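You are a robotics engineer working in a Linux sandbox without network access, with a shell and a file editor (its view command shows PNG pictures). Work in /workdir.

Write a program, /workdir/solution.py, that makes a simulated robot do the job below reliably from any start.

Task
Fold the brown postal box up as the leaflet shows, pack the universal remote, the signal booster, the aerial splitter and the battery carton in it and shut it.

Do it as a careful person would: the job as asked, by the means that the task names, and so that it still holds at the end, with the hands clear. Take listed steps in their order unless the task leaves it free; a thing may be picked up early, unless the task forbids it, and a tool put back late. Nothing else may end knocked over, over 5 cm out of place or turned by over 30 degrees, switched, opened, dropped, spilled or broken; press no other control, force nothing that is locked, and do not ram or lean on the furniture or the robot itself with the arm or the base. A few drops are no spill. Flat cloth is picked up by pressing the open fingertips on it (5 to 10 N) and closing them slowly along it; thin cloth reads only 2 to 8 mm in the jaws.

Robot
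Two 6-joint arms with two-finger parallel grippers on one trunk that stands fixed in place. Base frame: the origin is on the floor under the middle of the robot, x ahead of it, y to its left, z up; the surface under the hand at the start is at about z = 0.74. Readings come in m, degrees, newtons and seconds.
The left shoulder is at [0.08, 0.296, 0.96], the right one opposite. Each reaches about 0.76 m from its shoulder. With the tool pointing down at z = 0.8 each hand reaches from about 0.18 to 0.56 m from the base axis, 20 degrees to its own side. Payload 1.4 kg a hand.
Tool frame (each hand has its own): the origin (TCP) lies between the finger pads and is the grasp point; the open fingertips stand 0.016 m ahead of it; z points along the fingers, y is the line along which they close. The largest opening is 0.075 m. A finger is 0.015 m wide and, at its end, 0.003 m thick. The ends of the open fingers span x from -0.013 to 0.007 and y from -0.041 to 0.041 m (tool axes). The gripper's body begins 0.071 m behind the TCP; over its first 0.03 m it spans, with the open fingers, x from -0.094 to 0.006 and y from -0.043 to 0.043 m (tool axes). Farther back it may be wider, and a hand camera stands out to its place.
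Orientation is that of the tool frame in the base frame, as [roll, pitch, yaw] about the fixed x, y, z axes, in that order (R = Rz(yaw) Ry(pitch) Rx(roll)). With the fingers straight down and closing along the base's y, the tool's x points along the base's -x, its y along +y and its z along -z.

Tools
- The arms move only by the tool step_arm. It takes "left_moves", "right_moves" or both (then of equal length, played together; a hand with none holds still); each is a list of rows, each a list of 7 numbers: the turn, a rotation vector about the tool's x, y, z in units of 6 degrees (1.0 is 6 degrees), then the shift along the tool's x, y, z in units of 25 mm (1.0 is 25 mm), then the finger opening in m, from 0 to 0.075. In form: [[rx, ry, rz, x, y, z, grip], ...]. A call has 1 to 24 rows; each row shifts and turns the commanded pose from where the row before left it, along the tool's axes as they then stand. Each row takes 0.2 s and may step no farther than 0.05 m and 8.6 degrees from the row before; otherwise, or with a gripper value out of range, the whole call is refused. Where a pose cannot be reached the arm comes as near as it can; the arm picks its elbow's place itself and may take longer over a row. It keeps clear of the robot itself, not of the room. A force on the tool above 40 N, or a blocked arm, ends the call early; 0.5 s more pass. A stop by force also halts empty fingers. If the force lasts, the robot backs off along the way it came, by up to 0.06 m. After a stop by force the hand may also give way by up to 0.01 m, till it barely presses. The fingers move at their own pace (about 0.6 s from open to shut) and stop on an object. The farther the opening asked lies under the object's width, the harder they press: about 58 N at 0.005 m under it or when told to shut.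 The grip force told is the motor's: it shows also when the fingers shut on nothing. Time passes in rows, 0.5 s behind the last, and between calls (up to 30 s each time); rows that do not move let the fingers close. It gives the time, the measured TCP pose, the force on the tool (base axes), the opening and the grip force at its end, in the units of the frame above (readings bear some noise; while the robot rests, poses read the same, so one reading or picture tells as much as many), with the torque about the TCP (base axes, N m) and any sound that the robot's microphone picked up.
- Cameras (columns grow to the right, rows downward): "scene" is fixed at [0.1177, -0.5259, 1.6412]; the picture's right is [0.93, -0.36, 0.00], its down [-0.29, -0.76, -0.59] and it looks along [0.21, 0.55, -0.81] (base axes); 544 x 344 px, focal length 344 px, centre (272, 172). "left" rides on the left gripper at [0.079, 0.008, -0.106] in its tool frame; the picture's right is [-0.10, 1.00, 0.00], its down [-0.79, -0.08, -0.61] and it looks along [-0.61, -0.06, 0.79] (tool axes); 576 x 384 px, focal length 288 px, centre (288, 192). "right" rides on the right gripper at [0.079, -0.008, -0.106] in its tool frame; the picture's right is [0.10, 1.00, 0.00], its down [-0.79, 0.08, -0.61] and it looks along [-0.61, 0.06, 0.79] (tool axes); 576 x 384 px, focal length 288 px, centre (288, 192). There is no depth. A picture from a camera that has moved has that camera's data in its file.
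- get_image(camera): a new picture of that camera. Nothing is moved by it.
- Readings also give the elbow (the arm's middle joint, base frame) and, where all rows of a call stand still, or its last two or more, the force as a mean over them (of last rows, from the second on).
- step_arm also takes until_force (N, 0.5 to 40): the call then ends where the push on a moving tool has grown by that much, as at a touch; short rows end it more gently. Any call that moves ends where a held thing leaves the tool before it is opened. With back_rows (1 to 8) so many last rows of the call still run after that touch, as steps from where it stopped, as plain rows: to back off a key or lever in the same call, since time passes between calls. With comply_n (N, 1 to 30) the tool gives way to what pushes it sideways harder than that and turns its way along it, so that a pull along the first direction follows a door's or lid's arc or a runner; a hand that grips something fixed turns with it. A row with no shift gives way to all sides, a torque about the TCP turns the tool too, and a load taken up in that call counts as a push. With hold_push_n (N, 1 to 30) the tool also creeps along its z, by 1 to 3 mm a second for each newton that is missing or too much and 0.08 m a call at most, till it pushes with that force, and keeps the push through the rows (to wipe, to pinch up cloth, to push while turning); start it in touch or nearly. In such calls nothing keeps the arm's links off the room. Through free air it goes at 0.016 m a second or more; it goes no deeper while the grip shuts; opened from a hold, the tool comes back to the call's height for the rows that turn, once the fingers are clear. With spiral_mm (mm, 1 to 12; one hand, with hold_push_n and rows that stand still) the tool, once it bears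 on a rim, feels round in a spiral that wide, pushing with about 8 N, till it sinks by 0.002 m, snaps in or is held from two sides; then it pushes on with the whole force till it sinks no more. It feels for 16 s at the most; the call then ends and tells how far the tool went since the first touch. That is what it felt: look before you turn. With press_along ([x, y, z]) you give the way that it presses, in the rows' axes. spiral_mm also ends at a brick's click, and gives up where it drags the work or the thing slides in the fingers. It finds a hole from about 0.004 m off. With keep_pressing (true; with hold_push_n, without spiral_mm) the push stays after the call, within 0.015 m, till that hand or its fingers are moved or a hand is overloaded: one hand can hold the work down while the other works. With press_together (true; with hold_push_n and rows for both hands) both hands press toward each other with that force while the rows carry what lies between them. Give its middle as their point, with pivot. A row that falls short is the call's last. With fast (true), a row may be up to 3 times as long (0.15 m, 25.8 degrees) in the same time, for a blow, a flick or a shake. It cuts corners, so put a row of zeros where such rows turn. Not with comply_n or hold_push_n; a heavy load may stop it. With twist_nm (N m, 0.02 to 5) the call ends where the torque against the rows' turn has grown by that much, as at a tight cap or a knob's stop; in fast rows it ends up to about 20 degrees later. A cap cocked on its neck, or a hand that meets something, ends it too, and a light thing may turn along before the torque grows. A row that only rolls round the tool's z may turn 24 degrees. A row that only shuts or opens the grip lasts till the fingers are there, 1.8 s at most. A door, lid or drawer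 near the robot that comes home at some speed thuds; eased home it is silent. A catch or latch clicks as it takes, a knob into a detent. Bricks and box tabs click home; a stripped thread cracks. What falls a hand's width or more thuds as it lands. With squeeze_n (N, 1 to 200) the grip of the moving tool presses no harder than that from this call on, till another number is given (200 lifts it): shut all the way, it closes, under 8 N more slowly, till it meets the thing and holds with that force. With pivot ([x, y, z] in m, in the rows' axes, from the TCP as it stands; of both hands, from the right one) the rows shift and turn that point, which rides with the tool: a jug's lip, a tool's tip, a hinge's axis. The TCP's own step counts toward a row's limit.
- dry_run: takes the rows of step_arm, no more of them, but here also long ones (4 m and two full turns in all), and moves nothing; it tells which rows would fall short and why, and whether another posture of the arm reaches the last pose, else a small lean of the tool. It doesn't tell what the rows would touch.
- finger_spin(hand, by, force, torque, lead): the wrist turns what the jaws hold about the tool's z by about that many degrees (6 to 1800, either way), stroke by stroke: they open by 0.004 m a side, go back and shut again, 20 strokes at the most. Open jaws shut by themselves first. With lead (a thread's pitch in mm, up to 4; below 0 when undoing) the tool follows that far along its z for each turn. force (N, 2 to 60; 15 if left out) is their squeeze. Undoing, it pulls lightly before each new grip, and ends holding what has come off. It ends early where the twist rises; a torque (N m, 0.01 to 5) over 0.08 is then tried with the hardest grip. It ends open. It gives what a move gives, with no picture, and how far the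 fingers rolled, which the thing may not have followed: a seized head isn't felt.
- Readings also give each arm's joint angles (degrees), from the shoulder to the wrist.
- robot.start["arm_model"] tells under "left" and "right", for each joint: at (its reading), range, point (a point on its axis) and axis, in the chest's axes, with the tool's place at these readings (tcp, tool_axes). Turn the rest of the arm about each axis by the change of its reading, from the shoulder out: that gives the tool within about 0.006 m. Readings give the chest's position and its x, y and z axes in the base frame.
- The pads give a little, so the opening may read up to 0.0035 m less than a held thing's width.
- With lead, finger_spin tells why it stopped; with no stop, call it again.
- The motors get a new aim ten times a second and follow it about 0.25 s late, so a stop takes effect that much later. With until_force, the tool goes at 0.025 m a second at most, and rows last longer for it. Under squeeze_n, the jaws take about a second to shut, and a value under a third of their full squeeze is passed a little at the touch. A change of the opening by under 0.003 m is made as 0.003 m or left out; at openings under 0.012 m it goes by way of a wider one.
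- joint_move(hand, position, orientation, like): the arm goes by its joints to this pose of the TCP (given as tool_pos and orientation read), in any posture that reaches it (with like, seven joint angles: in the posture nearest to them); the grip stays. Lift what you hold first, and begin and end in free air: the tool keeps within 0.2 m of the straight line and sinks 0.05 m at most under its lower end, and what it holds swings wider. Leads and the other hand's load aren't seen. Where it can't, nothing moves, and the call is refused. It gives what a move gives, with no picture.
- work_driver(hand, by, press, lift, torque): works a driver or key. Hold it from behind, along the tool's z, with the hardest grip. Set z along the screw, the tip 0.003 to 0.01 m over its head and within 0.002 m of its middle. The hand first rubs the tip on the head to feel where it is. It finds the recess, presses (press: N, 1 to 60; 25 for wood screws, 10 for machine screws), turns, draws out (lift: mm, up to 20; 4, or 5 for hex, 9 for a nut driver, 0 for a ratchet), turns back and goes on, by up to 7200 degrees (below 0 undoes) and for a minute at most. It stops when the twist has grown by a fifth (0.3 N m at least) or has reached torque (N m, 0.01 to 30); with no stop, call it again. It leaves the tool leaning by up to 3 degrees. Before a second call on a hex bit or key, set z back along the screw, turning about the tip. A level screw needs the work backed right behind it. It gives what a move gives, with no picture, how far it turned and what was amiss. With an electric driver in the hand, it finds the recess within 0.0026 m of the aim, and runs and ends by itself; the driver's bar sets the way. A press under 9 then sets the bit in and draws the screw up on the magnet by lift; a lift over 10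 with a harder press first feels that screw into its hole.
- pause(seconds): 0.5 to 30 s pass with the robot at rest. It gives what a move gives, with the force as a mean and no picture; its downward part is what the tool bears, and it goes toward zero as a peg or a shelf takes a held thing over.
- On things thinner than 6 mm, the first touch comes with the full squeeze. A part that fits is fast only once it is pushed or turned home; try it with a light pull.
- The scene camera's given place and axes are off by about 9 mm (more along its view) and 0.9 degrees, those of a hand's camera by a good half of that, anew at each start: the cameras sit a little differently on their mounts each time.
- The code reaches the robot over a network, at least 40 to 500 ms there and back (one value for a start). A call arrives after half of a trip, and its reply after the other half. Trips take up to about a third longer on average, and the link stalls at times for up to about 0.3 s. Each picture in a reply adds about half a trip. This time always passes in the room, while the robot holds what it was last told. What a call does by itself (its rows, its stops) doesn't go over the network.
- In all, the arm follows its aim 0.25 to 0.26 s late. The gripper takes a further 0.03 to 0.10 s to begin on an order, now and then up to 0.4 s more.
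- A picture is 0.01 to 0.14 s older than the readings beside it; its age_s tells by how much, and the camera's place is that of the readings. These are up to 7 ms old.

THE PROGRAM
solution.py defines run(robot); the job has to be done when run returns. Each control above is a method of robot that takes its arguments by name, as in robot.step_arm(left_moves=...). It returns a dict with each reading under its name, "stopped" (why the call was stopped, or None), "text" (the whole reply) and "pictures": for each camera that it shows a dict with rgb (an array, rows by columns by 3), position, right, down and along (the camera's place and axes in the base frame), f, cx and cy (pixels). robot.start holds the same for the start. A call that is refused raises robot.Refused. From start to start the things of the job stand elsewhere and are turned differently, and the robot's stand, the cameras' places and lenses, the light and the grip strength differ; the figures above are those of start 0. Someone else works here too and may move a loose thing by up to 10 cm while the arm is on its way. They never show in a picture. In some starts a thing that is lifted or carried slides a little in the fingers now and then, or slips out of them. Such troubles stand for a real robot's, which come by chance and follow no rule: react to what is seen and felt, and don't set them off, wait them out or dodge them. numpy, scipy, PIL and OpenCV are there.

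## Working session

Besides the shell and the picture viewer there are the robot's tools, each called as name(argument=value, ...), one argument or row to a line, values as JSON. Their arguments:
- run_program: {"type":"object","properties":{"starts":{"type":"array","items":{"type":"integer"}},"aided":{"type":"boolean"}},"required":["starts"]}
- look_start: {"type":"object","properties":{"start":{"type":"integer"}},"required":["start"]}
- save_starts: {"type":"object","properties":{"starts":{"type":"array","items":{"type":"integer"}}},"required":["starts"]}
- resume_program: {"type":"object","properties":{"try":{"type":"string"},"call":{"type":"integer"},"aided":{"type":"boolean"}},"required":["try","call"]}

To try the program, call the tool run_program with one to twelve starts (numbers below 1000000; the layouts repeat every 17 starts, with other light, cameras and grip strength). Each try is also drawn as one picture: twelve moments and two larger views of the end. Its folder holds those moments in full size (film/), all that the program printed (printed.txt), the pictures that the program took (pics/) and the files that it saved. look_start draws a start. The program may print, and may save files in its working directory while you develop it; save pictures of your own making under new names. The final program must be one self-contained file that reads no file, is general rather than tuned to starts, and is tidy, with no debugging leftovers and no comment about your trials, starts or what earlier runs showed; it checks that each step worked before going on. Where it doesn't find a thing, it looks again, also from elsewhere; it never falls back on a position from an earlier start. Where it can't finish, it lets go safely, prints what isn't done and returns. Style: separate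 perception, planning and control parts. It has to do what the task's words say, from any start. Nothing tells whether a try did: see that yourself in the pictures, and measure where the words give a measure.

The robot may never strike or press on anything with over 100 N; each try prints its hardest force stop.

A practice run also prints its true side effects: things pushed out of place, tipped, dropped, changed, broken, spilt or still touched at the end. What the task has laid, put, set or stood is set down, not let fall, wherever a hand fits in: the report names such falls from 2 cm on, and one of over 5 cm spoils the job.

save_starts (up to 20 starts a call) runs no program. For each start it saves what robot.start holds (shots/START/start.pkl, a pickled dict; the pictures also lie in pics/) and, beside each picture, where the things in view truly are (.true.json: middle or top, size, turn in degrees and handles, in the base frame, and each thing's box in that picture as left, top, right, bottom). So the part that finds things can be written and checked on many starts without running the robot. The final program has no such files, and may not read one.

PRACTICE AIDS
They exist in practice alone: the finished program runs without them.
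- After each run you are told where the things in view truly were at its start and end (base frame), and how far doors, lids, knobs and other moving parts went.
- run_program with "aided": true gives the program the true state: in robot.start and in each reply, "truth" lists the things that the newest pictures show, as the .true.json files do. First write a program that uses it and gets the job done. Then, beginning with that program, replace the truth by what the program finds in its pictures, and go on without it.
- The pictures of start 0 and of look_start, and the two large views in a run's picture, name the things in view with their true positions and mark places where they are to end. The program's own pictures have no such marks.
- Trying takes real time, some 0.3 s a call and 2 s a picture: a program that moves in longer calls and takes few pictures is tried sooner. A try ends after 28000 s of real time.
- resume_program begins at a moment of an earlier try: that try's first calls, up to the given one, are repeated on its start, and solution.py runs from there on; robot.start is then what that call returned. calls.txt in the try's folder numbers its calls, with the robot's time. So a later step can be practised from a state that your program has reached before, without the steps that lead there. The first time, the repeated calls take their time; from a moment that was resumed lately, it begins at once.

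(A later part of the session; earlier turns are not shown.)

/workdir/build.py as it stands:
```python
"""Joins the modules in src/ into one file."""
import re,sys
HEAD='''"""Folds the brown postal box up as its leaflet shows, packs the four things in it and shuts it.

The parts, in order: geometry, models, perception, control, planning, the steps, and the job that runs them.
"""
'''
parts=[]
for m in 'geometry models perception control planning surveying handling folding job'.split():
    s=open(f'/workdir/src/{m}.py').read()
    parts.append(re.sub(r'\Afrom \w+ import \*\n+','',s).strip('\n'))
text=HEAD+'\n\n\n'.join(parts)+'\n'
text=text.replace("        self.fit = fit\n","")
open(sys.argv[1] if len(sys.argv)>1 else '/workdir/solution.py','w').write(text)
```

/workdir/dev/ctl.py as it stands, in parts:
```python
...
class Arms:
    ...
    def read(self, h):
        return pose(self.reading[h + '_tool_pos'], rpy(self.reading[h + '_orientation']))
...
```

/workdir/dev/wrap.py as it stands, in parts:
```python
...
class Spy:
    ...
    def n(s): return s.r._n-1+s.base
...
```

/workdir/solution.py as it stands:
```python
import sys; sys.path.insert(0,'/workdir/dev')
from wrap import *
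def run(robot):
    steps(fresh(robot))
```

```bash
cd /workdir && for s in 235 76 210 224 231 223; do echo "--- $s"; grep -E "^== .* (9|10|11|12|13|17) " runs/130_start$s/log.txt | sed -E 's/ ?(bear|fear|side)[+-]=[0-9]+//g; s/ (rim|inner|front)=[0-9]+//g' | cut -c1-230; done; tmp/lg 130_start76 | sed -n '/17 packing/,$p'
```

```text
--- 235
== [320] t550 9 raising the back wall: box(398,16,-90) flap=22 back=38
== [338] t584 10 laying the lid down: box(398,15,-90) flap=22 back=1
== [365] t630 11 folding the lid's near wing: box(396,16,-90) flap=22 wing+=93 back=2
== [392] t674 12 folding the lid's far wing: box(394,15,-90) flap=22 wing+=93 wing-=98 back=3
== [410] t704 13 folding the lid's flap: box(397,14,-90) flap=64 wing+=93 wing-=98 back=3
== [490] t836 17 packing the aerial splitter: box(399,16,-90) flap=64 wing+=93 wing-=98 back=3 mote[ -5.6 -32.9  12. ]/-1 rton[21.5 26.6 11. ]/-1 ster[-42.5  31.7  14. ]/1 tter[60.4 24.9 11. ]/0
--- 76
== [298] t524 9 raising the back wall: box(394,40,-90) flap=23 back=38
== [316] t557 10 laying the lid down: box(393,37,-90) flap=23 back=1
== [343] t604 11 folding the lid's near wing: box(393,39,-90) wing+=95 flap=23 back=2
== [370] t648 12 folding the lid's far wing: box(387,40,-91) wing+=95 flap=23 back=3 wing-=97
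== [388] t678 13 folding the lid's flap: box(389,40,-92) wing+=95 flap=66 back=3 wing-=97
== [510] t868 17 packing the aerial splitter: box(390,42,-92) wing+=95 flap=66 back=3 wing-=97 mote[  0.6 -34.   12. ]/0 rton[18.5 26.3 11. ]/0 ster[-42.5  29.3  14. ]/1 tter[60.6 25.1 11. ]/0
--- 210
== [327] t601 9 raising the back wall: box(395,41,-90) flap=22 back=38
== [345] t637 10 laying the lid down: box(396,36,-90) flap=22 back=1
== [372] t687 11 folding the lid's near wing: box(397,39,-90) flap=22 wing+=94 back=2
== [399] t734 12 folding the lid's far wing: box(394,40,-90) flap=22 wing+=94 wing-=98 back=3
== [417] t766 13 folding the lid's flap: box(397,38,-90) flap=65 wing+=94 wing-=98 back=3
== [489] t897 17 packing the aerial splitter: box(396,39,-90) flap=65 wing+=94 wing-=98 back=3 mote[ -0.1 -32.   12. ]/0 rton[23.  29.2 11. ]/-1 ster[-39.9  32.4  14. ]/0 tter[61.9 25.9 11. ]/-1
--- 224
== [308] t557 9 raising the back wall: box(405,34,-91) flap=22 back=38
== [326] t593 10 laying the lid down: box(405,32,-91) flap=22 back=1
== [353] t640 11 folding the lid's near wing: box(401,35,-91) flap=22 back=3 wing+=93
== [380] t685 12 folding the lid's far wing: box(400,33,-91) flap=22 wing-=98 back=3 wing+=93
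== [398] t717 13 folding the lid's flap: box(402,33,-91) flap=66 wing-=98 back=3 wing+=93
== [470] t840 17 packing the aerial splitter: box(405,34,-92) flap=66 wing-=98 back=3 wing+=93 mote[ -4. -32.  12.]/-1 rton[21. 26. 11.]/0 ster[-37.  31.  14.]/0 tter[62. 24. 11.]/0
--- 231
== [354] t586 9 raising the back wall: box(400,-32,90) back=38 flap=22
== [372] t619 10 laying the lid down: box(400,-32,90) back=1 flap=22
== [399] t664 11 folding the lid's near wing: box(397,-32,89) wing+=91 back=3 flap=22
== [426] t707 12 folding the lid's far wing: box(396,-31,89) wing+=91 back=3 flap=22 wing-=98
== [444] t736 13 folding the lid's flap: box(398,-31,89) wing+=91 back=3 flap=64 wing-=98
== [557] t905 17 packing the aerial splitter: box(399,-33,89) wing+=91 back=3 flap=64 wing-=98 mote[ -0.7 -32.   12. ]/0 rton[20.6 30.  11. ]/0 ster[-40.7  25.2  14. ]/1 tter[58.3 24.  11. ]/0
--- 223
== [277] t490 9 raising the back wall: box(402,16,-90) flap=23 back=38
== [295] t524 10 laying the lid down: box(401,15,-90) flap=23 back=1
== [322] t570 11 folding the lid's near wing: box(400,16,-91) flap=23 wing+=94 back=2
== [369] t647 12 folding the lid's far wing: box(389,8,-91) flap=23 wing+=94 back=3 wing-=98
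== [387] t677 13 folding the lid's flap: box(392,7,-91) flap=64 wing+=94 back=3 wing-=98
== [492] t857 17 packing the aerial splitter: box(392,8,-91) flap=64 wing+=94 back=3 wing-=98 mote[ -3. -30.  12.]/0 rton[17. 28. 11.]/1 ster[-40.  31.  14.]/1 tter[56. 28. 11.]/0
== [510] t868 17 packing the aerial splitter: box(390,42,-92) wing+=95 flap=66 back=3 wing-=97 mote[ 0.6 -34. 12. ]/0 rton[18.5 26.3 11. ]/0 ster[-42.5 29.3 14. ]/1 tter[
 [513] t874 shut_lid 9 l p[384.2 138. 112.7] F[-3. 2. 0.] o0.0 
 [514] LOOK l sup 174 ag 0 shift [0.3 0.5 1.3] dbox [0.9 2.6] boxerr [0.5 0.5] 0.6 | true flap=66 
 [515] t876 shut_lid/press 2 l p[381.6 134.4 75.4] F[-0. 0. 2.] o0.0 
 [516] t878 shut_lid/press 7 l p[382.7 135.4 60.9] F[ 2. 1. 14.] o0.0 
 [517] t881 shut_lid/swing_lid 14 r p[ 283.7 -193.5 83.2] F[ 0. -0. 1.] o40.0 
 [518] LOOK r sup 161 ag 19 shift [ 0.5 -0.3 0.4] dbox [ 0.7 -0.7] boxerr [ 1.2 -0.2] 0.4 | true wing+=95 flap=66 
 [519] t884 shut_lid/swing_lid 7 r p[ 281.5 -191.5 31.8] F[ 1. -1. 1.] o2.0 G51 
 [520] t887 shut_lid/swing_lid 11 r p[ 282.8 -121. 135.5] F[-2. -4. 2.] o2.0 G51 
 [521] t891 shut_lid/swing_lid 13 r p[ 281.9 -174.2 78.1] F[-3. -1. 1.] o40.0 
 [522] t892 shut_lid/swing_lid 5 r p[ 283.6 -173. 167.6] F[-1. -0. -2.] o40.0 
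 [523] t896 shut_lid/sweep_lid 14 r p[ 375.6 -286. 150.4] F[-2. 1. -0.] o0.0 
 [524] t901 shut_lid/sweep_lid 24 r p[376.2 -25.9 135.5] F[-4. -4. 2.] o0.0 
 [525] t903 shut_lid/sweep_lid 4 r p[375.7 13.6 107.3] F[-4. -4. 2.] o0.0 
 [526] t906 shut_lid 11 l p[382.1 160. 179.2] F[ 0. 0. -2.] o50.0 
 [527] LOOK l sup 197 ag 0 shift [0.1 0.1 0.9] dbox [0.5 1.2] boxerr [1.7 1. ] 0.2 | true lid=53 flap=66 back=90 wing+=90 wing-=97 
 [528] t910 shut_lid/steady_lid 16 l p[377.5 110.1 119.7] F[ 3. -2. -0.] o49.0 
 [529] t913 shut_lid/back_box 10 r p[375.9 -79.8 37.7] F[-1. -2. 1.] o0.0 
 [530] LOOK r sup 121 ag 0 shift [-0.1 -0.9 -0.5] dbox [-0.1 -2.3] boxerr [ 1.6 -0.3] 0.5 | true flap=66 back=90 lid=64 
 [531] t916 shut_lid/back_box 12 r p[374.5 -46.5 11.3] F[ 1. -2. 22.] o0.0 
 [532] t919 shut_lid/tuck_flap 10 l p[381. 99. 113.9] F[0. 3. 3.] o27.5 
 [533] t922 shut_lid/tuck_flap 11 l p[380.5 106.9 77.8] F[-0. 0. 1.] o23.0 G5 stopped in row 11 (left hand): the held thing left the tool; the commanded pose is now the m
 [534] t923 shut_lid/tuck_flap 1 l p[381.1 106.7 78.6] F[-1. 1. -1.] o23.0 G5 r p[374.2 -46.8 11.1] F[ 1. -3. 24.] o0.0 
 [535] t925 shut_lid/tuck_flap 8 l p[383.1 121.5 80.1] F[-4. 0. 2.] o56.3 
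 [536] t928 shut_lid/tuck_flap 8 l p[379.6 131. 59.9] F[-0. -1. 2.] o56.0 
 [537] t930 shut_lid/tuck_flap 8 l p[382.8 129. 147.7] F[ 0. -0. -3.] o56.0 
 [538] t932 shut_lid 10 r p[ 379.8 -111.3 119.9] F[ 0. 1. -3.] o0.0 
 [541] ANCHOR left [ 1.1 -1.3 0.4]
 [544] ANCHOR right [0.9 0.4 0.3]
 [545] t943 check_lid/look_over 13 r p[279. -1.1 221.4] F[-4. -3. -2.] o75.0 
 [546] LOOK r sup 350 ag 3 shift [-0.4 0.1 -2.7] dbox [-0.1 1.5] boxerr [1.5 1.2] 0.6 | true wing+=90 lid=92 back=87 flap=87 
== [548] t949 18 shutting the lid: box(388,40,-91) wing+=90 flap=87 lid=92 back=87 wing-=96 mote[ 0.6 -34. 12. ]/0 rton[18.5 26.3 11. ]/0 ster[-42.5 29.3 14. ]/1 tter[59.
```

```bash
cd /workdir && python build.py && python - <<'E'
import ast,re
s=open('solution.py').read(); t=ast.parse(s)
names=[n.name for n in ast.walk(t) if isinstance(n,(ast.FunctionDef,ast.ClassDef))]
names+=[x.id for n in t.body if isinstance(n,ast.Assign) for tt in n.targets for x in ast.walk(tt) if isinstance(x,ast.Name)]
print('unused:',[n for n in set(names) if len(re.findall(r'\b'+n+r'\b',s))<2 and not n.startswith('__')])
top=[n.name for n in t.body if isinstance(n,(ast.FunctionDef,ast.ClassDef))]
print('dups:',[n for n in set(top) if top.count(n)>1])
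print(len(s.splitlines()),max(map(len,s.splitlines())))
print(re.findall(r'.*(?:print|open\(|truth|pickle|imwrite|\btrial|\brun \d).*',s))
import importlib.util
sp=importlib.util.spec_from_file_location('s','solution.py'); m=importlib.util.module_from_spec(sp); sp.loader.exec_module(m); print(len(m.STEPS))
E
python -m pyflakes solution.py 2>&1 | head; head -24 solution.py; grep -n '#' solution.py | grep -v '====' | cut -c1-150
```

```text
unused: []
dups: []
2339 120
["            print(f'{text}: {trouble}')", "                print(f'freeing the hands: {trouble}')", "            print('Not done:', '; '.join(text for text, _, _ in STEPS[k:]))", "    print('The box is folded, packed and shut.')"]
19
python3.13: No module named pyflakes
"""Folds the brown postal box up as its leaflet shows, packs the four things in it and shuts it.

The parts, in order: geometry, models, perception, control, planning, the steps, and the job that runs them.
"""
import re
from functools import cached_property, partial
from itertools import product

import cv2
import numpy as np
from scipy import ndimage
from scipy.spatial.transform import Rotation

# ======================================================================================================================
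# Geometry
# ======================================================================================================================

MM = 0.001
EX, EY, EZ = np.eye(3)


def vec(x=0.0, y=0.0, z=0.0):
    return np.array([x, y, z], float)

15:# Geometry
104:# Models of the arms, the box and the things to pack
111:JOINT_STIFFNESS = np.array([300, 300, 300, 15, 15, 6.0])    # N m per radian
112:JOINT_GIVE = np.array([0, 1.2, 2.0, 5.0, 7.0, 8.0])         # degrees per m of the hand's lever
115:TIP = vec(z=0.016)                                          # the end of the shut fingers in the tool frame
168:# The box frame has its origin under the middle of the floor, y toward the lid and x toward the robot, so it is
169:# left-handed where the lid lies to the robot's left. Places in it are given in mm. Panels marked + are the near ones.
250:# Perception
314:# ---- The table, seen from above --------------------------------------------------------------------------------------
399:# ---- The outline of the box, flat or folded --------------------------------------------------------------------------
530:        nearby = rays[:, 0] * eye[2, 3] > (0.2 + eye[0, 3]) * rays[:, 2]      # the leaflet beyond has brown drawings
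536:# ---- Calibration -----------------------------------------------------------------------------------------------------
592:# ---- The things to pack ----------------------------------------------------------------------------------------------
616:        return g / r > np.maximum(label_hue - 0.04, 0.77)[blobs]      # the brass connectors are a little redder
659:    if seen is None and name == 'aerial splitter':      # it may have fallen on its label
671:    if name == 'universal remote':      # the card's cut edges are as dark, but thin
717:# Control
834:                for arm in self.arms.values():      # a stop leaves both arms where they are, so both are led on again
953:# Planning
956:# ---- How the fingers meet the card -----------------------------------------------------------------------------------
997:# ---- Room on the table -----------------------------------------------------------------------------------------------
1089:# ---- Grasps ----------------------------------------------------------------------------------------------------------
1232:# Steps: looking the table over
1235:# Views are given for the left hand, as x, y, z, facing, tilt and lean; the close ones from the middle of the blank.
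1333:    results = [calibrate(shots, guess) for guess in (box, reversed_box)]      # from afar its two ends look alike
1378:# Steps: moving and packing the things
1563:# Steps: folding the box
1657:    for dip, outward in ((0.8, 0), (2, 0), (0.8, 2.5), (0, 2.5)):      # the outer finger must land beside the edge
1728:        pushes = (4, 6, push) if start < 70 else (0, 2, push)      # a crease that has been bent before is softer
2010:# Steps: the back wall and the lid's own panels
2098:    if w.doubts[panel.name] and panel.measure(expected) > least:      # an earlier attempt has left it up
2108:    w.expect(BACK_STATES[-1], 4)      # the lid comes up a little once it is let go
2125:# Steps: shutting the lid
2239:# The job
2287:# What is done, how, and the states in which a mishap may leave the folds.
```

```bash
cd /workdir && cp solution.py backup/solution_131.py && rm -rf backup/src_131 && cp -r src backup/src_131
```

```text
(no output)
```

run_program(
  starts=[237,238,239,240,241,242,243,244,245,246,247,248],
)

```text
start 237: the program ran to its end; ended at 949 s after 518 calls; force stops 0; side effects: none; picture: runs/131_start237/film.png
truly, at the start (base frame, m): brown postal box middle [0.477, 0.02, 0.741], turned -155.0 degrees; universal remote middle [0.419, 0.284, 0.749], turned -83.0 degrees; brown postal box inside top [0.478, 0.018, 0.743], turned -155.0 degrees; signal booster middle [0.662, -0.392, 0.751], turned 103.0 degrees; aerial splitter middle [0.515, -0.357, 0.748], turned -169.0 degrees; battery carton middle [0.57, 0.285, 0.748], turned -81.0 degrees; brown postal box inner wall middle [0.408, 0.166, 0.741], turned to -0.0 degrees (shut 90.0, open 0.0); brown postal box wall top middle [0.42, 0.141, 0.741], turned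 to -0.0 degrees (shut 90.0, open 0.0); brown postal box front wall middle [0.431, 0.116, 0.741], turned to -0.0 degrees (shut 90.0, open 0.0); brown postal box right front ear middle [0.317, 0.063, 0.741], turned to -0.0 degrees (shut 90.0, open 0.0); brown postal box left front ear middle [0.545, 0.171, 0.741], turned to -0.0 degrees (shut 90.0, open 0.0); brown postal box right side middle [0.363, -0.034, 0.741], turned to 0.0 degrees (shut 90.0, open 0.0); brown postal box left side middle [0.591, 0.074, 0.741], turned to 0.0 degrees (shut 90.0, open 0.0); brown postal box back wall middle [0.523, -0.076, 0.741], turned to -0.0 degrees (shut 90.0, open 0.0); brown postal box right back ear middle [0.408, -0.13, 0.741], turned to 0.0 degrees (shut 90.0, open 0.0); brown postal box right lid wing middle [0.462, -0.22, 0.741], turned to 0.0 degrees (shut 90.0, open 0.0)
truly, at the end (base frame, m): brown postal box middle [0.408, 0.056, 0.741], turned -177.0 degrees; universal remote middle [0.408, 0.087, 0.752], turned -88.0 degrees; brown postal box wall top middle [0.404, 0.134, 0.791], turned to 89.6 degrees (shut 90.0, open 0.0); brown postal box front wall middle [0.404, 0.137, 0.766], turned to 89.4 degrees (shut 90.0, open 0.0); brown postal box lid flap middle [0.404, 0.127, 0.767], turned to 88.5 degrees (shut 90.0, open 0.0); brown postal box right side middle [0.307, 0.05, 0.766], turned to 90.1 degrees (shut 90.0, open 0.0); brown postal box lid middle [0.408, 0.05, 0.789], turned to 91.6 degrees (shut 90.0, open 0.0); brown postal box back wall middle [0.412, -0.026, 0.766], turned to 89.6 degrees (shut 90.0, open 0.0); brown postal box left side middle [0.51, 0.061, 0.766], turned to 89.3 degrees (shut 90.0, open 0.0)
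truly, parts that move: brown postal box inner wall turns from 90 (shut) to 0 (open) degrees: -0 at the start, -0 to 109.6 on the way, 89.6 at the end; brown postal box wall top turns from 90 (shut) to 0 (open) degrees: -0 at the start, -0 to 98 on the way, 89.6 at the end; brown postal box front wall turns from 90 (shut) to 0 (open) degrees: -0 at the start, -0.1 to 90.5 on the way, 89.4 at the end; brown postal box right front ear turns from 90 (shut) to 0 (open) degrees: -0 at the start, -71.9 to 141.1 on the way, 89.6 at the end; brown postal box left front ear turns from 90 (shut) to 0 (open) degrees: -0 at the start, -46.5 to 166.3 on the way, 89.6 at the end; brown postal box right side turns from 90 (shut) to 0 (open) degrees: 0 at the start, 0 to 158.9 on the way, 90.1 at the end; brown postal box left side turns from 90 (shut) to 0 (open) degrees: 0 at the start, 0 to 151.3 on the way, 89.3 at the end; brown postal box back wall turns from 90 (shut) to 0 (open) degrees: -0 at the start, -0 to 90.9 on the way, 89.6 at the end
The box is folded, packed and shut.

start 238: the program ran to its end; ended at 1080 s after 536 calls; force stops 0; side effects: none; picture: runs/131_start238/film.png
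truly, at the start (base frame, m): brown postal box middle [0.321, 0.082, 0.741], turned -177.0 degrees; universal remote middle [0.434, 0.46, 0.749], turned -163.0 degrees; brown postal box inside top [0.321, 0.081, 0.743], turned -177.0 degrees; signal booster middle [0.614, -0.173, 0.751], turned -76.0 degrees; aerial splitter middle [0.363, -0.322, 0.748], turned 140.0 degrees; battery carton middle [0.243, 0.437, 0.748], turned -157.0 degrees; brown postal box inner wall middle [0.312, 0.244, 0.741], turned to -0.0 degrees (shut 90.0, open 0.0); brown postal box wall top middle [0.313, 0.216, 0.741], turned to -0.0 degrees (shut 90.0, open 0.0); brown postal box front wall middle [0.315, 0.189, 0.741], turned to -0.0 degrees (shut 90.0, open 0.0); brown postal box left front ear middle [0.441, 0.197, 0.741], turned to -0.0 degrees (shut 90.0, open 0.0); brown postal box back wall middle [0.327, -0.024, 0.741], turned to -0.0 degrees (shut 90.0, open 0.0); brown postal box right back ear middle [0.201, -0.03, 0.741], turned to 0.0 degrees (shut 90.0, open 0.0); brown postal box lid middle [0.332, -0.125, 0.741], turned to 0.0 degrees (shut 90.0, open 0.0); brown postal box right lid wing middle [0.217, -0.134, 0.741], turned to 0.0 degrees (shut 90.0, open 0.0); brown postal box left side middle [0.447, 0.089, 0.741], turned to 0.0 degrees (shut 90.0, open 0.0); brown postal box right side middle [0.195, 0.075, 0.741], turned to 0.0 degrees (shut 90.0, open 0.0)
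truly, at the end (base frame, m): brown postal box middle [0.392, 0.032, 0.741], turned -179.0 degrees; universal remote middle [0.393, 0.065, 0.752], turned 89.0 degrees; brown postal box wall top middle [0.39, 0.111, 0.79], turned to 91.5 degrees (shut 90.0, open 0.0); brown postal box front wall middle [0.39, 0.114, 0.766], turned to 89.4 degrees (shut 90.0, open 0.0); brown postal box inner wall middle [0.39, 0.107, 0.766], turned to 87.6 degrees (shut 90.0, open 0.0); brown postal box lid flap middle [0.39, 0.102, 0.769], turned to 86.6 degrees (shut 90.0, open 0.0); brown postal box back wall middle [0.394, -0.05, 0.766], turned to 87.5 degrees (shut 90.0, open 0.0); brown postal box right side middle [0.291, 0.03, 0.766], turned to 90.1 degrees (shut 90.0, open 0.0); brown postal box right lid wing middle [0.295, 0.026, 0.771], turned to 90.5 degrees (shut 90.0, open 0.0); brown postal box lid middle [0.392, 0.025, 0.79], turned to 93.1 degrees (shut 90.0, open 0.0); brown postal box left side middle [0.494, 0.034, 0.766], turned to 89.8 degrees (shut 90.0, open 0.0)
truly, parts that move: brown postal box inner wall turns from 90 (shut) to 0 (open) degrees: -0 at the start, -1.3 to 109.7 on the way, 87.6 at the end; brown postal box wall top turns from 90 (shut) to 0 (open) degrees: -0 at the start, -0 to 98.1 on the way, 91.5 at the end; brown postal box front wall turns from 90 (shut) to 0 (open) degrees: -0 at the start, -0.1 to 90.5 on the way, 89.4 at the end; brown postal box left front ear turns from 90 (shut) to 0 (open) degrees: -0 at the start, -48.2 to 159.6 on the way, 89.6 at the end; brown postal box back wall turns from 90 (shut) to 0 (open) degrees: -0 at the start, -0 to 90.6 on the way, 87.5 at the end; brown postal box right back ear turns from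 90 (shut) to 0 (open) degrees: 0 at the start, -68.6 to 160.3 on the way, 89.4 at the end; brown postal box lid turns from 90 (shut) to 0 (open) degrees: 0 at the start, -2.8 to 93.1 on the way, 93.1 at the end; brown postal box right lid wing turns from 90 (shut) to 0 (open) degrees: 0 at the start, 0 to 172 on the way, 90.5 at the end
The box is folded, packed and shut.

start 239: the program ran to its end; ended at 963 s after 568 calls; force stops 0; side effects: none; picture: runs/131_start239/film.png
truly, at the start (base frame, m): brown postal box middle [0.376, 0.072, 0.741], turned 159.0 degrees; universal remote middle [0.28, 0.308, 0.749], turned 118.0 degrees; brown postal box inside top [0.375, 0.07, 0.743], turned 159.0 degrees; signal booster middle [0.454, -0.416, 0.751], turned 97.0 degrees; aerial splitter middle [0.278, -0.353, 0.748], turned 133.0 degrees; battery carton middle [0.478, 0.362, 0.748], turned -97.0 degrees; brown postal box lid middle [0.301, -0.121, 0.741], turned to 0.0 degrees (shut 90.0, open 0.0); brown postal box back wall middle [0.337, -0.027, 0.741], turned to -0.0 degrees (shut 90.0, open 0.0); brown postal box left lid wing middle [0.408, -0.166, 0.741], turned to 0.0 degrees (shut 90.0, open 0.0); brown postal box left back ear middle [0.455, -0.072, 0.741], turned to 0.0 degrees (shut 90.0, open 0.0); brown postal box lid flap middle [0.266, -0.211, 0.741], turned to 0.0 degrees (shut 90.0, open 0.0); brown postal box right lid wing middle [0.192, -0.082, 0.741], turned to 0.0 degrees (shut 90.0, open 0.0); brown postal box right side middle [0.258, 0.118, 0.741], turned to 0.0 degrees (shut 90.0, open 0.0); brown postal box right back ear middle [0.22, 0.019, 0.741], turned to 0.0 degrees (shut 90.0, open 0.0);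 brown postal box right front ear middle [0.297, 0.218, 0.741], turned to -0.0 degrees (shut 90.0, open 0.0); brown postal box front wall middle [0.414, 0.171, 0.741], turned to -0.0 degrees (shut 90.0, open 0.0)
truly, at the end (base frame, m): brown postal box middle [0.4, 0.041, 0.741], turned -178.0 degrees; universal remote middle [0.402, 0.072, 0.752], turned 92.0 degrees; brown postal box inside top [0.4, 0.04, 0.743], turned -178.0 degrees; aerial splitter middle [0.347, 0.013, 0.751], turned 93.0 degrees; battery carton middle [0.385, 0.013, 0.751], turned -177.0 degrees; brown postal box wall top middle [0.397, 0.12, 0.79], turned to 90.8 degrees (shut 90.0, open 0.0); brown postal box front wall middle [0.397, 0.123, 0.766], turned to 89.4 degrees (shut 90.0, open 0.0); brown postal box inner wall middle [0.397, 0.116, 0.766], turned to 88.4 degrees (shut 90.0, open 0.0); brown postal box lid flap middle [0.398, 0.112, 0.769], turned to 86.6 degrees (shut 90.0, open 0.0); brown postal box back wall middle [0.402, -0.041, 0.766], turned to 87.5 degrees (shut 90.0, open 0.0); brown postal box right side middle [0.298, 0.038, 0.766], turned to 89.3 degrees (shut 90.0, open 0.0); brown postal box right lid wing middle [0.303, 0.034, 0.771], turned to 90.6 degrees (shut 90.0, open 0.0); brown postal box lid middle [0.4, 0.034, 0.79], turned to 93.1 degrees (shut 90.0, open 0.0); brown postal box left side middle [0.501, 0.044, 0.766], turned to 89.3 degrees (shut 90.0, open 0.0)
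truly, parts that move: brown postal box lid turns from 90 (shut) to 0 (open) degrees: 0 at the start, -2.9 to 93.1 on the way, 93.1 at the end; brown postal box back wall turns from 90 (shut) to 0 (open) degrees: -0 at the start, -0 to 90.5 on the way, 87.5 at the end; brown postal box left lid wing turns from 90 (shut) to 0 (open) degrees: 0 at the start, 0 to 172 on the way, 96.1 at the end; brown postal box left back ear turns from 90 (shut) to 0 (open) degrees: 0 at the start, -42.5 to 163.8 on the way, 89.4 at the end; brown postal box lid flap turns from 90 (shut) to 0 (open) degrees: 0 at the start, 0 to 122.1 on the way, 86.6 at the end; brown postal box right lid wing turns from 90 (shut) to 0 (open) degrees: 0 at the start, 0 to 172 on the way, 90.6 at the end; brown postal box right side turns from 90 (shut) to 0 (open) degrees: 0 at the start, 0 to 152.8 on the way, 89.3 at the end; brown postal box right back ear turns from 90 (shut) to 0 (open) degrees: 0 at the start, -51.3 to 163.4 on the way, 89.4 at the end
The box is folded, packed and shut.

start 240: the program ran to its end; ended at 945 s after 531 calls; force stops 0; side effects: none; picture: runs/131_start240/film.png
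truly, at the start (base frame, m): brown postal box middle [0.494, -0.02, 0.741], turned 163.0 degrees; universal remote middle [0.619, 0.35, 0.749], turned 53.0 degrees; brown postal box inside top [0.493, -0.021, 0.743], turned 163.0 degrees; signal booster middle [0.547, -0.428, 0.751], turned -12.0 degrees; aerial splitter middle [0.775, -0.311, 0.748], turned -102.0 degrees; battery carton middle [0.389, 0.297, 0.748], turned 36.0 degrees; brown postal box right lid wing middle [0.323, -0.188, 0.741], turned to 0.0 degrees (shut 90.0, open 0.0); brown postal box right front ear middle [0.403, 0.119, 0.741], turned to -0.0 degrees (shut 90.0, open 0.0); brown postal box lid middle [0.435, -0.218, 0.741], turned to 0.0 degrees (shut 90.0, open 0.0); brown postal box right side middle [0.373, 0.016, 0.741], turned to 0.0 degrees (shut 90.0, open 0.0); brown postal box right back ear middle [0.343, -0.085, 0.741], turned to 0.0 degrees (shut 90.0, open 0.0); brown postal box lid flap middle [0.407, -0.311, 0.741], turned to 0.0 degrees (shut 90.0, open 0.0); brown postal box back wall middle [0.463, -0.122, 0.741], turned to -0.0 degrees (shut 90.0, open 0.0); brown postal box left lid wing middle [0.545, -0.254, 0.741], turned to 0.0 degrees (shut 90.0, open 0.0); brown postal box front wall middle [0.524, 0.082, 0.741], turned to -0.0 degrees (shut 90.0, open 0.0); brown postal box wall top middle [0.532, 0.109, 0.741], turned to -0.0 degrees (shut 90.0, open 0.0)
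truly, at the end (base frame, m): brown postal box middle [0.411, 0.013, 0.741], turned 179.0 degrees; universal remote middle [0.415, 0.044, 0.752], turned 89.0 degrees; brown postal box inside top [0.411, 0.012, 0.743], turned 179.0 degrees; aerial splitter middle [0.347, -0.01, 0.751], turned -90.0 degrees; battery carton middle [0.392, -0.015, 0.751], turned 0.0 degrees; brown postal box wall top middle [0.412, 0.092, 0.791], turned to 85.0 degrees (shut 90.0, open 0.0); brown postal box right back ear middle [0.335, -0.064, 0.766], turned to 89.5 degrees (shut 90.0, open 0.0); brown postal box front wall middle [0.412, 0.095, 0.766], turned to 89.4 degrees (shut 90.0, open 0.0); brown postal box inner wall middle [0.412, 0.088, 0.767], turned to 94.1 degrees (shut 90.0, open 0.0); brown postal box lid flap middle [0.412, 0.084, 0.768], turned to 86.3 degrees (shut 90.0, open 0.0); brown postal box back wall middle [0.41, -0.069, 0.766], turned to 87.5 degrees (shut 90.0, open 0.0); brown postal box right side middle [0.309, 0.015, 0.766], turned to 89.4 degrees (shut 90.0, open 0.0); brown postal box lid middle [0.411, 0.006, 0.789], turned to 93.4 degrees (shut 90.0, open 0.0); brown postal box left side middle [0.512, 0.012, 0.766], turned to 89.4 degrees (shut 90.0, open 0.0)
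truly, parts that move: brown postal box right lid wing turns from 90 (shut) to 0 (open) degrees: 0 at the start, 0 to 166.7 on the way, 91 at the end; brown postal box right front ear turns from 90 (shut) to 0 (open) degrees: -0 at the start, -68.7 to 151.1 on the way, 89.6 at the end; brown postal box lid turns from 90 (shut) to 0 (open) degrees: 0 at the start, -2.9 to 93.4 on the way, 93.4 at the end; brown postal box right side turns from 90 (shut) to 0 (open) degrees: 0 at the start, 0 to 157.9 on the way, 89.4 at the end; brown postal box right back ear turns from 90 (shut) to 0 (open) degrees: 0 at the start, -68.7 to 162.1 on the way, 89.5 at the end; brown postal box lid flap turns from 90 (shut) to 0 (open) degrees: 0 at the start, 0 to 119.4 on the way, 86.3 at the end; brown postal box back wall turns from 90 (shut) to 0 (open) degrees: -0 at the start, -0.2 to 90.5 on the way, 87.5 at the end; brown postal box left lid wing turns from 90 (shut) to 0 (open) degrees: 0 at the start, 0 to 172 on the way, 95.6 at the end
The box is folded, packed and shut.

start 241: the program ran to its end; ended at 868 s after 483 calls; force stops 0; side effects: none; picture: runs/131_start241/film.png
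truly, at the start (base frame, m): brown postal box middle [0.416, -0.015, 0.741], turned 144.0 degrees; universal remote middle [0.456, 0.324, 0.749], turned 77.0 degrees; brown postal box inside top [0.415, -0.016, 0.743], turned 144.0 degrees; signal booster middle [0.535, -0.367, 0.751], turned -104.0 degrees; aerial splitter middle [0.405, -0.43, 0.748], turned 140.0 degrees; battery carton middle [0.327, 0.412, 0.748], turned -145.0 degrees; brown postal box back wall middle [0.353, -0.101, 0.741], turned to -0.0 degrees (shut 90.0, open 0.0); brown postal box lid middle [0.294, -0.182, 0.741], turned to -0.0 degrees (shut 90.0, open 0.0); brown postal box right side middle [0.313, 0.059, 0.741], turned to 0.0 degrees (shut 90.0, open 0.0); brown postal box right lid wing middle [0.198, -0.117, 0.741], turned to 0.0 degrees (shut 90.0, open 0.0); brown postal box right back ear middle [0.251, -0.026, 0.741], turned to 0.0 degrees (shut 90.0, open 0.0); brown postal box right front ear middle [0.377, 0.146, 0.741], turned to -0.0 degrees (shut 90.0, open 0.0); brown postal box left lid wing middle [0.385, -0.253, 0.741], turned to 0.0 degrees (shut 90.0, open 0.0); brown postal box left back ear middle [0.455, -0.174, 0.741], turned to 0.0 degrees (shut 90.0, open 0.0); brown postal box lid flap middle [0.237, -0.26, 0.741], turned to 0.0 degrees (shut 90.0, open 0.0); brown postal box left side middle [0.518, -0.089, 0.741], turned to 0.0 degrees (shut 90.0, open 0.0)
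truly, at the end (base frame, m): brown postal box middle [0.418, 0.04, 0.741], turned -180.0 degrees; universal remote middle [0.425, 0.069, 0.752], turned 88.0 degrees; brown postal box inside top [0.418, 0.038, 0.743], turned -180.0 degrees; signal booster middle [0.458, 0.008, 0.754], turned -89.0 degrees; aerial splitter middle [0.357, 0.015, 0.751], turned 90.0 degrees; battery carton middle [0.396, 0.01, 0.751], turned -180.0 degrees; brown postal box wall top middle [0.417, 0.119, 0.791], turned to 90.4 degrees (shut 90.0, open 0.0); brown postal box front wall middle [0.417, 0.122, 0.766], turned to 89.4 degrees (shut 90.0, open 0.0); brown postal box inner wall middle [0.417, 0.115, 0.766], turned to 88.7 degrees (shut 90.0, open 0.0); brown postal box lid flap middle [0.417, 0.11, 0.768], turned to 86.2 degrees (shut 90.0, open 0.0); brown postal box right side middle [0.316, 0.04, 0.766], turned to 89.4 degrees (shut 90.0, open 0.0); brown postal box lid middle [0.418, 0.033, 0.789], turned to 93.5 degrees (shut 90.0, open 0.0); brown postal box back wall middle [0.418, -0.042, 0.766], turned to 87.5 degrees (shut 90.0, open 0.0); brown postal box left side middle [0.519, 0.041, 0.766], turned to 89.4 degrees (shut 90.0, open 0.0)
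truly, parts that move: brown postal box back wall turns from 90 (shut) to 0 (open) degrees: -0 at the start, -0 to 90.5 on the way, 87.5 at the end; brown postal box lid turns from 90 (shut) to 0 (open) degrees: -0 at the start, -2.9 to 93.5 on the way, 93.5 at the end; brown postal box right side turns from 90 (shut) to 0 (open) degrees: 0 at the start, 0 to 154.2 on the way, 89.4 at the end; brown postal box right lid wing turns from 90 (shut) to 0 (open) degrees: 0 at the start, 0 to 164.7 on the way, 90.8 at the end; brown postal box right back ear turns from 90 (shut) to 0 (open) degrees: 0 at the start, -56.2 to 160.4 on the way, 89.4 at the end; brown postal box right front ear turns from 90 (shut) to 0 (open) degrees: -0 at the start, -56.2 to 159.2 on the way, 89.6 at the end; brown postal box left lid wing turns from 90 (shut) to 0 (open) degrees: 0 at the start, 0 to 172 on the way, 96.1 at the end; brown postal box left back ear turns from 90 (shut) to 0 (open) degrees: 0 at the start, -42.6 to 163.5 on the way, 89.4 at the end
The box is folded, packed and shut.

start 242: the program ran to its end; ended at 1020 s after 545 calls; force stops 0; side effects: none; picture: runs/131_start242/film.png
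truly, at the start (base frame, m): brown postal box middle [0.48, 0.056, 0.741], turned 172.0 degrees; universal remote middle [0.419, 0.32, 0.749], turned 147.0 degrees; brown postal box inside top [0.48, 0.054, 0.743], turned 172.0 degrees; signal booster middle [0.597, -0.412, 0.751], turned 109.0 degrees; aerial splitter middle [0.45, -0.407, 0.748], turned 167.0 degrees; battery carton middle [0.384, 0.442, 0.748], turned -27.0 degrees; brown postal box right side middle [0.355, 0.073, 0.741], turned to 0.0 degrees (shut 90.0, open 0.0); brown postal box right front ear middle [0.37, 0.18, 0.741], turned to -0.0 degrees (shut 90.0, open 0.0); brown postal box right back ear middle [0.34, -0.031, 0.741], turned to 0.0 degrees (shut 90.0, open 0.0); brown postal box front wall middle [0.495, 0.161, 0.741], turned to -0.0 degrees (shut 90.0, open 0.0); brown postal box wall top middle [0.499, 0.189, 0.741], turned to -0.0 degrees (shut 90.0, open 0.0); brown postal box inner wall middle [0.502, 0.216, 0.741], turned to -0.0 degrees (shut 90.0, open 0.0); brown postal box back wall middle [0.465, -0.049, 0.741], turned to -0.0 degrees (shut 90.0, open 0.0); brown postal box right lid wing middle [0.336, -0.136, 0.741], turned to 0.0 degrees (shut 90.0, open 0.0); brown postal box left side middle [0.605, 0.038, 0.741], turned to 0.0 degrees (shut 90.0, open 0.0); brown postal box lid middle [0.451, -0.149, 0.741], turned to 0.0 degrees (shut 90.0, open 0.0)
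truly, at the end (base frame, m): brown postal box middle [0.419, 0.0, 0.741], turned 179.0 degrees; universal remote middle [0.419, 0.031, 0.752], turned 88.0 degrees; brown postal box inside top [0.419, -0.002, 0.743], turned 179.0 degrees; aerial splitter middle [0.362, -0.023, 0.751], turned -92.0 degrees; battery carton middle [0.4, -0.028, 0.751], turned -1.0 degrees; brown postal box right back ear middle [0.343, -0.076, 0.766], turned to 89.9 degrees (shut 90.0, open 0.0); brown postal box wall top middle [0.421, 0.078, 0.791], turned to 89.4 degrees (shut 90.0, open 0.0); brown postal box back wall middle [0.417, -0.083, 0.766], turned to 87.5 degrees (shut 90.0, open 0.0); brown postal box front wall middle [0.421, 0.082, 0.766], turned to 89.4 degrees (shut 90.0, open 0.0); brown postal box inner wall middle [0.421, 0.075, 0.767], turned to 89.7 degrees (shut 90.0, open 0.0); brown postal box lid flap middle [0.421, 0.07, 0.767], turned to 86.1 degrees (shut 90.0, open 0.0); brown postal box right lid wing middle [0.322, -0.002, 0.77], turned to 90.7 degrees (shut 90.0, open 0.0); brown postal box right side middle [0.317, 0.002, 0.766], turned to 89.5 degrees (shut 90.0, open 0.0); brown postal box lid middle [0.419, -0.007, 0.789], turned to 93.6 degrees (shut 90.0, open 0.0); brown postal box left side middle [0.52, -0.003, 0.766], turned to 89.5 degrees (shut 90.0, open 0.0)
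truly, parts that move: brown postal box right side turns from 90 (shut) to 0 (open) degrees: 0 at the start, 0 to 158.6 on the way, 89.5 at the end; brown postal box right front ear turns from 90 (shut) to 0 (open) degrees: -0 at the start, -70.9 to 146.9 on the way, 89.6 at the end; brown postal box right back ear turns from 90 (shut) to 0 (open) degrees: 0 at the start, -70.9 to 164.9 on the way, 89.9 at the end; brown postal box front wall turns from 90 (shut) to 0 (open) degrees: -0 at the start, -0.1 to 91.2 on the way, 89.4 at the end; brown postal box wall top turns from 90 (shut) to 0 (open) degrees: -0 at the start, -0 to 89.5 on the way, 89.4 at the end; brown postal box inner wall turns from 90 (shut) to 0 (open) degrees: -0 at the start, -0 to 112.1 on the way, 89.7 at the end; brown postal box back wall turns from 90 (shut) to 0 (open) degrees: -0 at the start, -0.1 to 90.5 on the way, 87.5 at the end; brown postal box right lid wing turns from 90 (shut) to 0 (open) degrees: 0 at the start, 0 to 165.7 on the way, 90.7 at the end
The box is folded, packed and shut.

start 243: the program ran to its end; ended at 1030 s after 563 calls; force stops 0; side effects: none; picture: runs/131_start243/film.png
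truly, at the start (base frame, m): brown postal box middle [0.462, 0.125, 0.741], turned 144.0 degrees; universal remote middle [0.465, 0.396, 0.749], turned -81.0 degrees; brown postal box inside top [0.461, 0.124, 0.743], turned 144.0 degrees; signal booster middle [0.347, -0.259, 0.751], turned 83.0 degrees; aerial splitter middle [0.572, -0.388, 0.748], turned -14.0 degrees; battery carton middle [0.631, 0.327, 0.748], turned -41.0 degrees; brown postal box lid middle [0.339, -0.041, 0.741], turned to -0.0 degrees (shut 90.0, open 0.0); brown postal box right side middle [0.36, 0.2, 0.741], turned to 0.0 degrees (shut 90.0, open 0.0); brown postal box lid flap middle [0.282, -0.119, 0.741], turned to 0.0 degrees (shut 90.0, open 0.0); brown postal box left lid wing middle [0.431, -0.113, 0.741], turned to 0.0 degrees (shut 90.0, open 0.0); brown postal box right back ear middle [0.298, 0.115, 0.741], turned to 0.0 degrees (shut 90.0, open 0.0); brown postal box right front ear middle [0.424, 0.287, 0.741], turned to -0.0 degrees (shut 90.0, open 0.0); brown postal box right lid wing middle [0.244, 0.025, 0.741], turned to 0.0 degrees (shut 90.0, open 0.0); brown postal box back wall middle [0.399, 0.04, 0.741], turned to -0.0 degrees (shut 90.0, open 0.0); brown postal box left back ear middle [0.501, -0.034, 0.741], turned to 0.0 degrees (shut 90.0, open 0.0); brown postal box front wall middle [0.525, 0.211, 0.741], turned to -0.0 degrees (shut 90.0, open 0.0)
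truly, at the end (base frame, m): brown postal box middle [0.391, 0.058, 0.741], turned 179.0 degrees; universal remote middle [0.396, 0.088, 0.752], turned -91.0 degrees; brown postal box inside top [0.391, 0.056, 0.743], turned 179.0 degrees; brown postal box wall top middle [0.392, 0.136, 0.79], turned to 91.8 degrees (shut 90.0, open 0.0); brown postal box front wall middle [0.392, 0.14, 0.766], turned to 89.4 degrees (shut 90.0, open 0.0); brown postal box inner wall middle [0.392, 0.133, 0.766], turned to 87.3 degrees (shut 90.0, open 0.0); brown postal box lid flap middle [0.392, 0.128, 0.764], turned to 85.5 degrees (shut 90.0, open 0.0); brown postal box right side middle [0.29, 0.059, 0.766], turned to 90.1 degrees (shut 90.0, open 0.0); brown postal box lid middle [0.391, 0.051, 0.787], turned to 94.3 degrees (shut 90.0, open 0.0); brown postal box back wall middle [0.39, -0.024, 0.766], turned to 88.2 degrees (shut 90.0, open 0.0); brown postal box left side middle [0.493, 0.057, 0.766], turned to 89.6 degrees (shut 90.0, open 0.0)
truly, parts that move: brown postal box lid turns from 90 (shut) to 0 (open) degrees: -0 at the start, -2.8 to 94.3 on the way, 94.3 at the end; brown postal box right side turns from 90 (shut) to 0 (open) degrees: 0 at the start, 0 to 158.4 on the way, 90.1 at the end; brown postal box lid flap turns from 90 (shut) to 0 (open) degrees: 0 at the start, 0 to 123.7 on the way, 85.5 at the end; brown postal box left lid wing turns from 90 (shut) to 0 (open) degrees: 0 at the start, 0 to 172 on the way, 96.6 at the end; brown postal box right back ear turns from 90 (shut) to 0 (open) degrees: 0 at the start, -70.3 to 163.2 on the way, 89.5 at the end; brown postal box right front ear turns from 90 (shut) to 0 (open) degrees: -0 at the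 start, -70.3 to 152.4 on the way, 89.6 at the end; brown postal box right lid wing turns from 90 (shut) to 0 (open) degrees: 0 at the start, 0 to 166.3 on the way, 90.7 at the end; brown postal box back wall turns from 90 (shut) to 0 (open) degrees: -0 at the start, -0 to 90.5 on the way, 88.2 at the end
The box is folded, packed and shut.

start 244: the program ran to its end; ended at 849 s after 520 calls; force stops 0; side effects: none; picture: runs/131_start244/film.png
truly, at the start (base frame, m): brown postal box middle [0.461, 0.094, 0.741], turned 163.0 degrees; universal remote middle [0.282, 0.493, 0.749], turned -175.0 degrees; brown postal box inside top [0.46, 0.092, 0.743], turned 163.0 degrees; signal booster middle [0.4, -0.316, 0.751], turned -91.0 degrees; aerial splitter middle [0.292, -0.272, 0.748], turned -33.0 degrees; battery carton middle [0.551, 0.384, 0.748], turned 138.0 degrees; brown postal box right lid wing middle [0.289, -0.074, 0.741], turned to 0.0 degrees (shut 90.0, open 0.0); brown postal box lid middle [0.401, -0.105, 0.741], turned to 0.0 degrees (shut 90.0, open 0.0); brown postal box lid flap middle [0.373, -0.197, 0.741], turned to 0.0 degrees (shut 90.0, open 0.0); brown postal box right back ear middle [0.309, 0.029, 0.741], turned to 0.0 degrees (shut 90.0, open 0.0); brown postal box back wall middle [0.43, -0.008, 0.741], turned to -0.0 degrees (shut 90.0, open 0.0); brown postal box right side middle [0.34, 0.13, 0.741], turned to 0.0 degrees (shut 90.0, open 0.0); brown postal box left lid wing middle [0.511, -0.141, 0.741], turned to 0.0 degrees (shut 90.0, open 0.0); brown postal box right front ear middle [0.371, 0.233, 0.741], turned to -0.0 degrees (shut 90.0, open 0.0); brown postal box left back ear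 middle [0.551, -0.043, 0.741], turned to 0.0 degrees (shut 90.0, open 0.0); brown postal box front wall middle [0.491, 0.196, 0.741], turned to -0.0 degrees (shut 90.0, open 0.0)
truly, at the end (base frame, m): brown postal box middle [0.389, 0.049, 0.741], turned -179.0 degrees; universal remote middle [0.39, 0.081, 0.752], turned 92.0 degrees; brown postal box inside top [0.389, 0.047, 0.743], turned -179.0 degrees; aerial splitter middle [0.329, 0.022, 0.751], turned -89.0 degrees; battery carton middle [0.37, 0.018, 0.751], turned -179.0 degrees; brown postal box wall top middle [0.387, 0.127, 0.79], turned to 91.3 degrees (shut 90.0, open 0.0); brown postal box front wall middle [0.387, 0.131, 0.766], turned to 89.4 degrees (shut 90.0, open 0.0); brown postal box inner wall middle [0.387, 0.123, 0.766], turned to 87.9 degrees (shut 90.0, open 0.0); brown postal box lid flap middle [0.387, 0.119, 0.77], turned to 87.0 degrees (shut 90.0, open 0.0); brown postal box right side middle [0.287, 0.047, 0.766], turned to 89.3 degrees (shut 90.0, open 0.0); brown postal box right lid wing middle [0.292, 0.043, 0.771], turned to 90.1 degrees (shut 90.0, open 0.0); brown postal box lid middle [0.389, 0.042, 0.79], turned to 92.6 degrees (shut 90.0, open 0.0); brown postal box back wall middle [0.39, -0.034, 0.766], turned to 87.4 degrees (shut 90.0, open 0.0); brown postal box left side middle [0.49, 0.051, 0.766], turned to 89.3 degrees (shut 90.0, open 0.0)
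truly, parts that move: brown postal box right lid wing turns from 90 (shut) to 0 (open) degrees: 0 at the start, 0 to 164.4 on the way, 90.1 at the end; brown postal box lid turns from 90 (shut) to 0 (open) degrees: 0 at the start, -2.8 to 92.6 on the way, 92.6 at the end; brown postal box lid flap turns from 90 (shut) to 0 (open) degrees: 0 at the start, 0 to 126.9 on the way, 87 at the end; brown postal box right back ear turns from 90 (shut) to 0 (open) degrees: 0 at the start, -68 to 161.8 on the way, 89.4 at the end; brown postal box back wall turns from 90 (shut) to 0 (open) degrees: -0 at the start, -0 to 90.5 on the way, 87.4 at the end; brown postal box right side turns from 90 (shut) to 0 (open) degrees: 0 at the start, 0 to 157.8 on the way, 89.3 at the end; brown postal box left lid wing turns from 90 (shut) to 0 (open) degrees: 0 at the start, 0 to 172 on the way, 95.7 at the end; brown postal box right front ear turns from 90 (shut) to 0 (open) degrees: -0 at the start, -68 to 161.5 on the way, 89.6 at the end
The box is folded, packed and shut.

start 245: the program ran to its end; ended at 887 s after 535 calls; force stops 0; side effects: none; picture: runs/131_start245/film.png
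truly, at the start (base frame, m): brown postal box middle [0.467, -0.047, 0.741], turned -179.0 degrees; universal remote middle [0.653, 0.247, 0.749], turned -47.0 degrees; brown postal box inside top [0.467, -0.048, 0.743], turned -179.0 degrees; signal booster middle [0.535, -0.536, 0.751], turned 4.0 degrees; aerial splitter middle [0.481, -0.442, 0.748], turned 26.0 degrees; battery carton middle [0.398, 0.268, 0.748], turned 91.0 degrees; brown postal box right front ear middle [0.339, 0.059, 0.741], turned to -0.0 degrees (shut 90.0, open 0.0); brown postal box right back ear middle [0.342, -0.154, 0.741], turned to 0.0 degrees (shut 90.0, open 0.0); brown postal box right lid wing middle [0.354, -0.259, 0.741], turned to 0.0 degrees (shut 90.0, open 0.0); brown postal box back wall middle [0.468, -0.153, 0.741], turned to -0.0 degrees (shut 90.0, open 0.0); brown postal box right side middle [0.34, -0.048, 0.741], turned to 0.0 degrees (shut 90.0, open 0.0); brown postal box lid middle [0.47, -0.254, 0.741], turned to 0.0 degrees (shut 90.0, open 0.0); brown postal box wall top middle [0.465, 0.087, 0.741], turned to -0.0 degrees (shut 90.0, open 0.0); brown postal box front wall middle [0.465, 0.06, 0.741], turned to -0.0 degrees (shut 90.0, open 0.0); brown postal box inner wall middle [0.464, 0.115, 0.741], turned to -0.0 degrees (shut 90.0, open 0.0); brown postal box lid flap middle [0.471, -0.35, 0.741], turned to 0.0 degrees (shut 90.0, open 0.0)
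truly, at the end (base frame, m): brown postal box middle [0.394, 0.005, 0.741], turned 179.0 degrees; universal remote middle [0.398, 0.036, 0.752], turned -91.0 degrees; brown postal box wall top middle [0.396, 0.084, 0.791], turned to 90.2 degrees (shut 90.0, open 0.0); brown postal box front wall middle [0.396, 0.087, 0.766], turned to 89.4 degrees (shut 90.0, open 0.0); brown postal box inner wall middle [0.396, 0.08, 0.766], turned to 88.9 degrees (shut 90.0, open 0.0); brown postal box lid flap middle [0.396, 0.075, 0.77], turned to 86.9 degrees (shut 90.0, open 0.0); brown postal box back wall middle [0.392, -0.077, 0.766], turned to 87.5 degrees (shut 90.0, open 0.0); brown postal box right side middle [0.293, 0.007, 0.766], turned to 90.3 degrees (shut 90.0, open 0.0); brown postal box lid middle [0.394, -0.002, 0.79], turned to 92.8 degrees (shut 90.0, open 0.0); brown postal box left side middle [0.495, 0.003, 0.766], turned to 90.3 degrees (shut 90.0, open 0.0)
truly, parts that move: brown postal box right front ear turns from 90 (shut) to 0 (open) degrees: -0 at the start, -69.5 to 155.6 on the way, 89.6 at the end; brown postal box right back ear turns from 90 (shut) to 0 (open) degrees: 0 at the start, -69.5 to 162.3 on the way, 89.5 at the end; brown postal box right lid wing turns from 90 (shut) to 0 (open) degrees: 0 at the start, 0 to 168.7 on the way, 90.7 at the end; brown postal box back wall turns from 90 (shut) to 0 (open) degrees: -0 at the start, -0 to 90.5 on the way, 87.5 at the end; brown postal box right side turns from 90 (shut) to 0 (open) degrees: 0 at the start, 0 to 158.2 on the way, 90.3 at the end; brown postal box lid turns from 90 (shut) to 0 (open) degrees: 0 at the start, -2.8 to 92.8 on the way, 92.8 at the end; brown postal box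 wall top turns from 90 (shut) to 0 (open) degrees: -0 at the start, -0 to 98.1 on the way, 90.2 at the end; brown postal box front wall turns from 90 (shut) to 0 (open) degrees: -0 at the start, -0.1 to 90.8 on the way, 89.4 at the end
The box is folded, packed and shut.

start 246: the program ran to its end; ended at 849 s after 507 calls; force stops 0; side effects: none; picture: runs/131_start246/film.png
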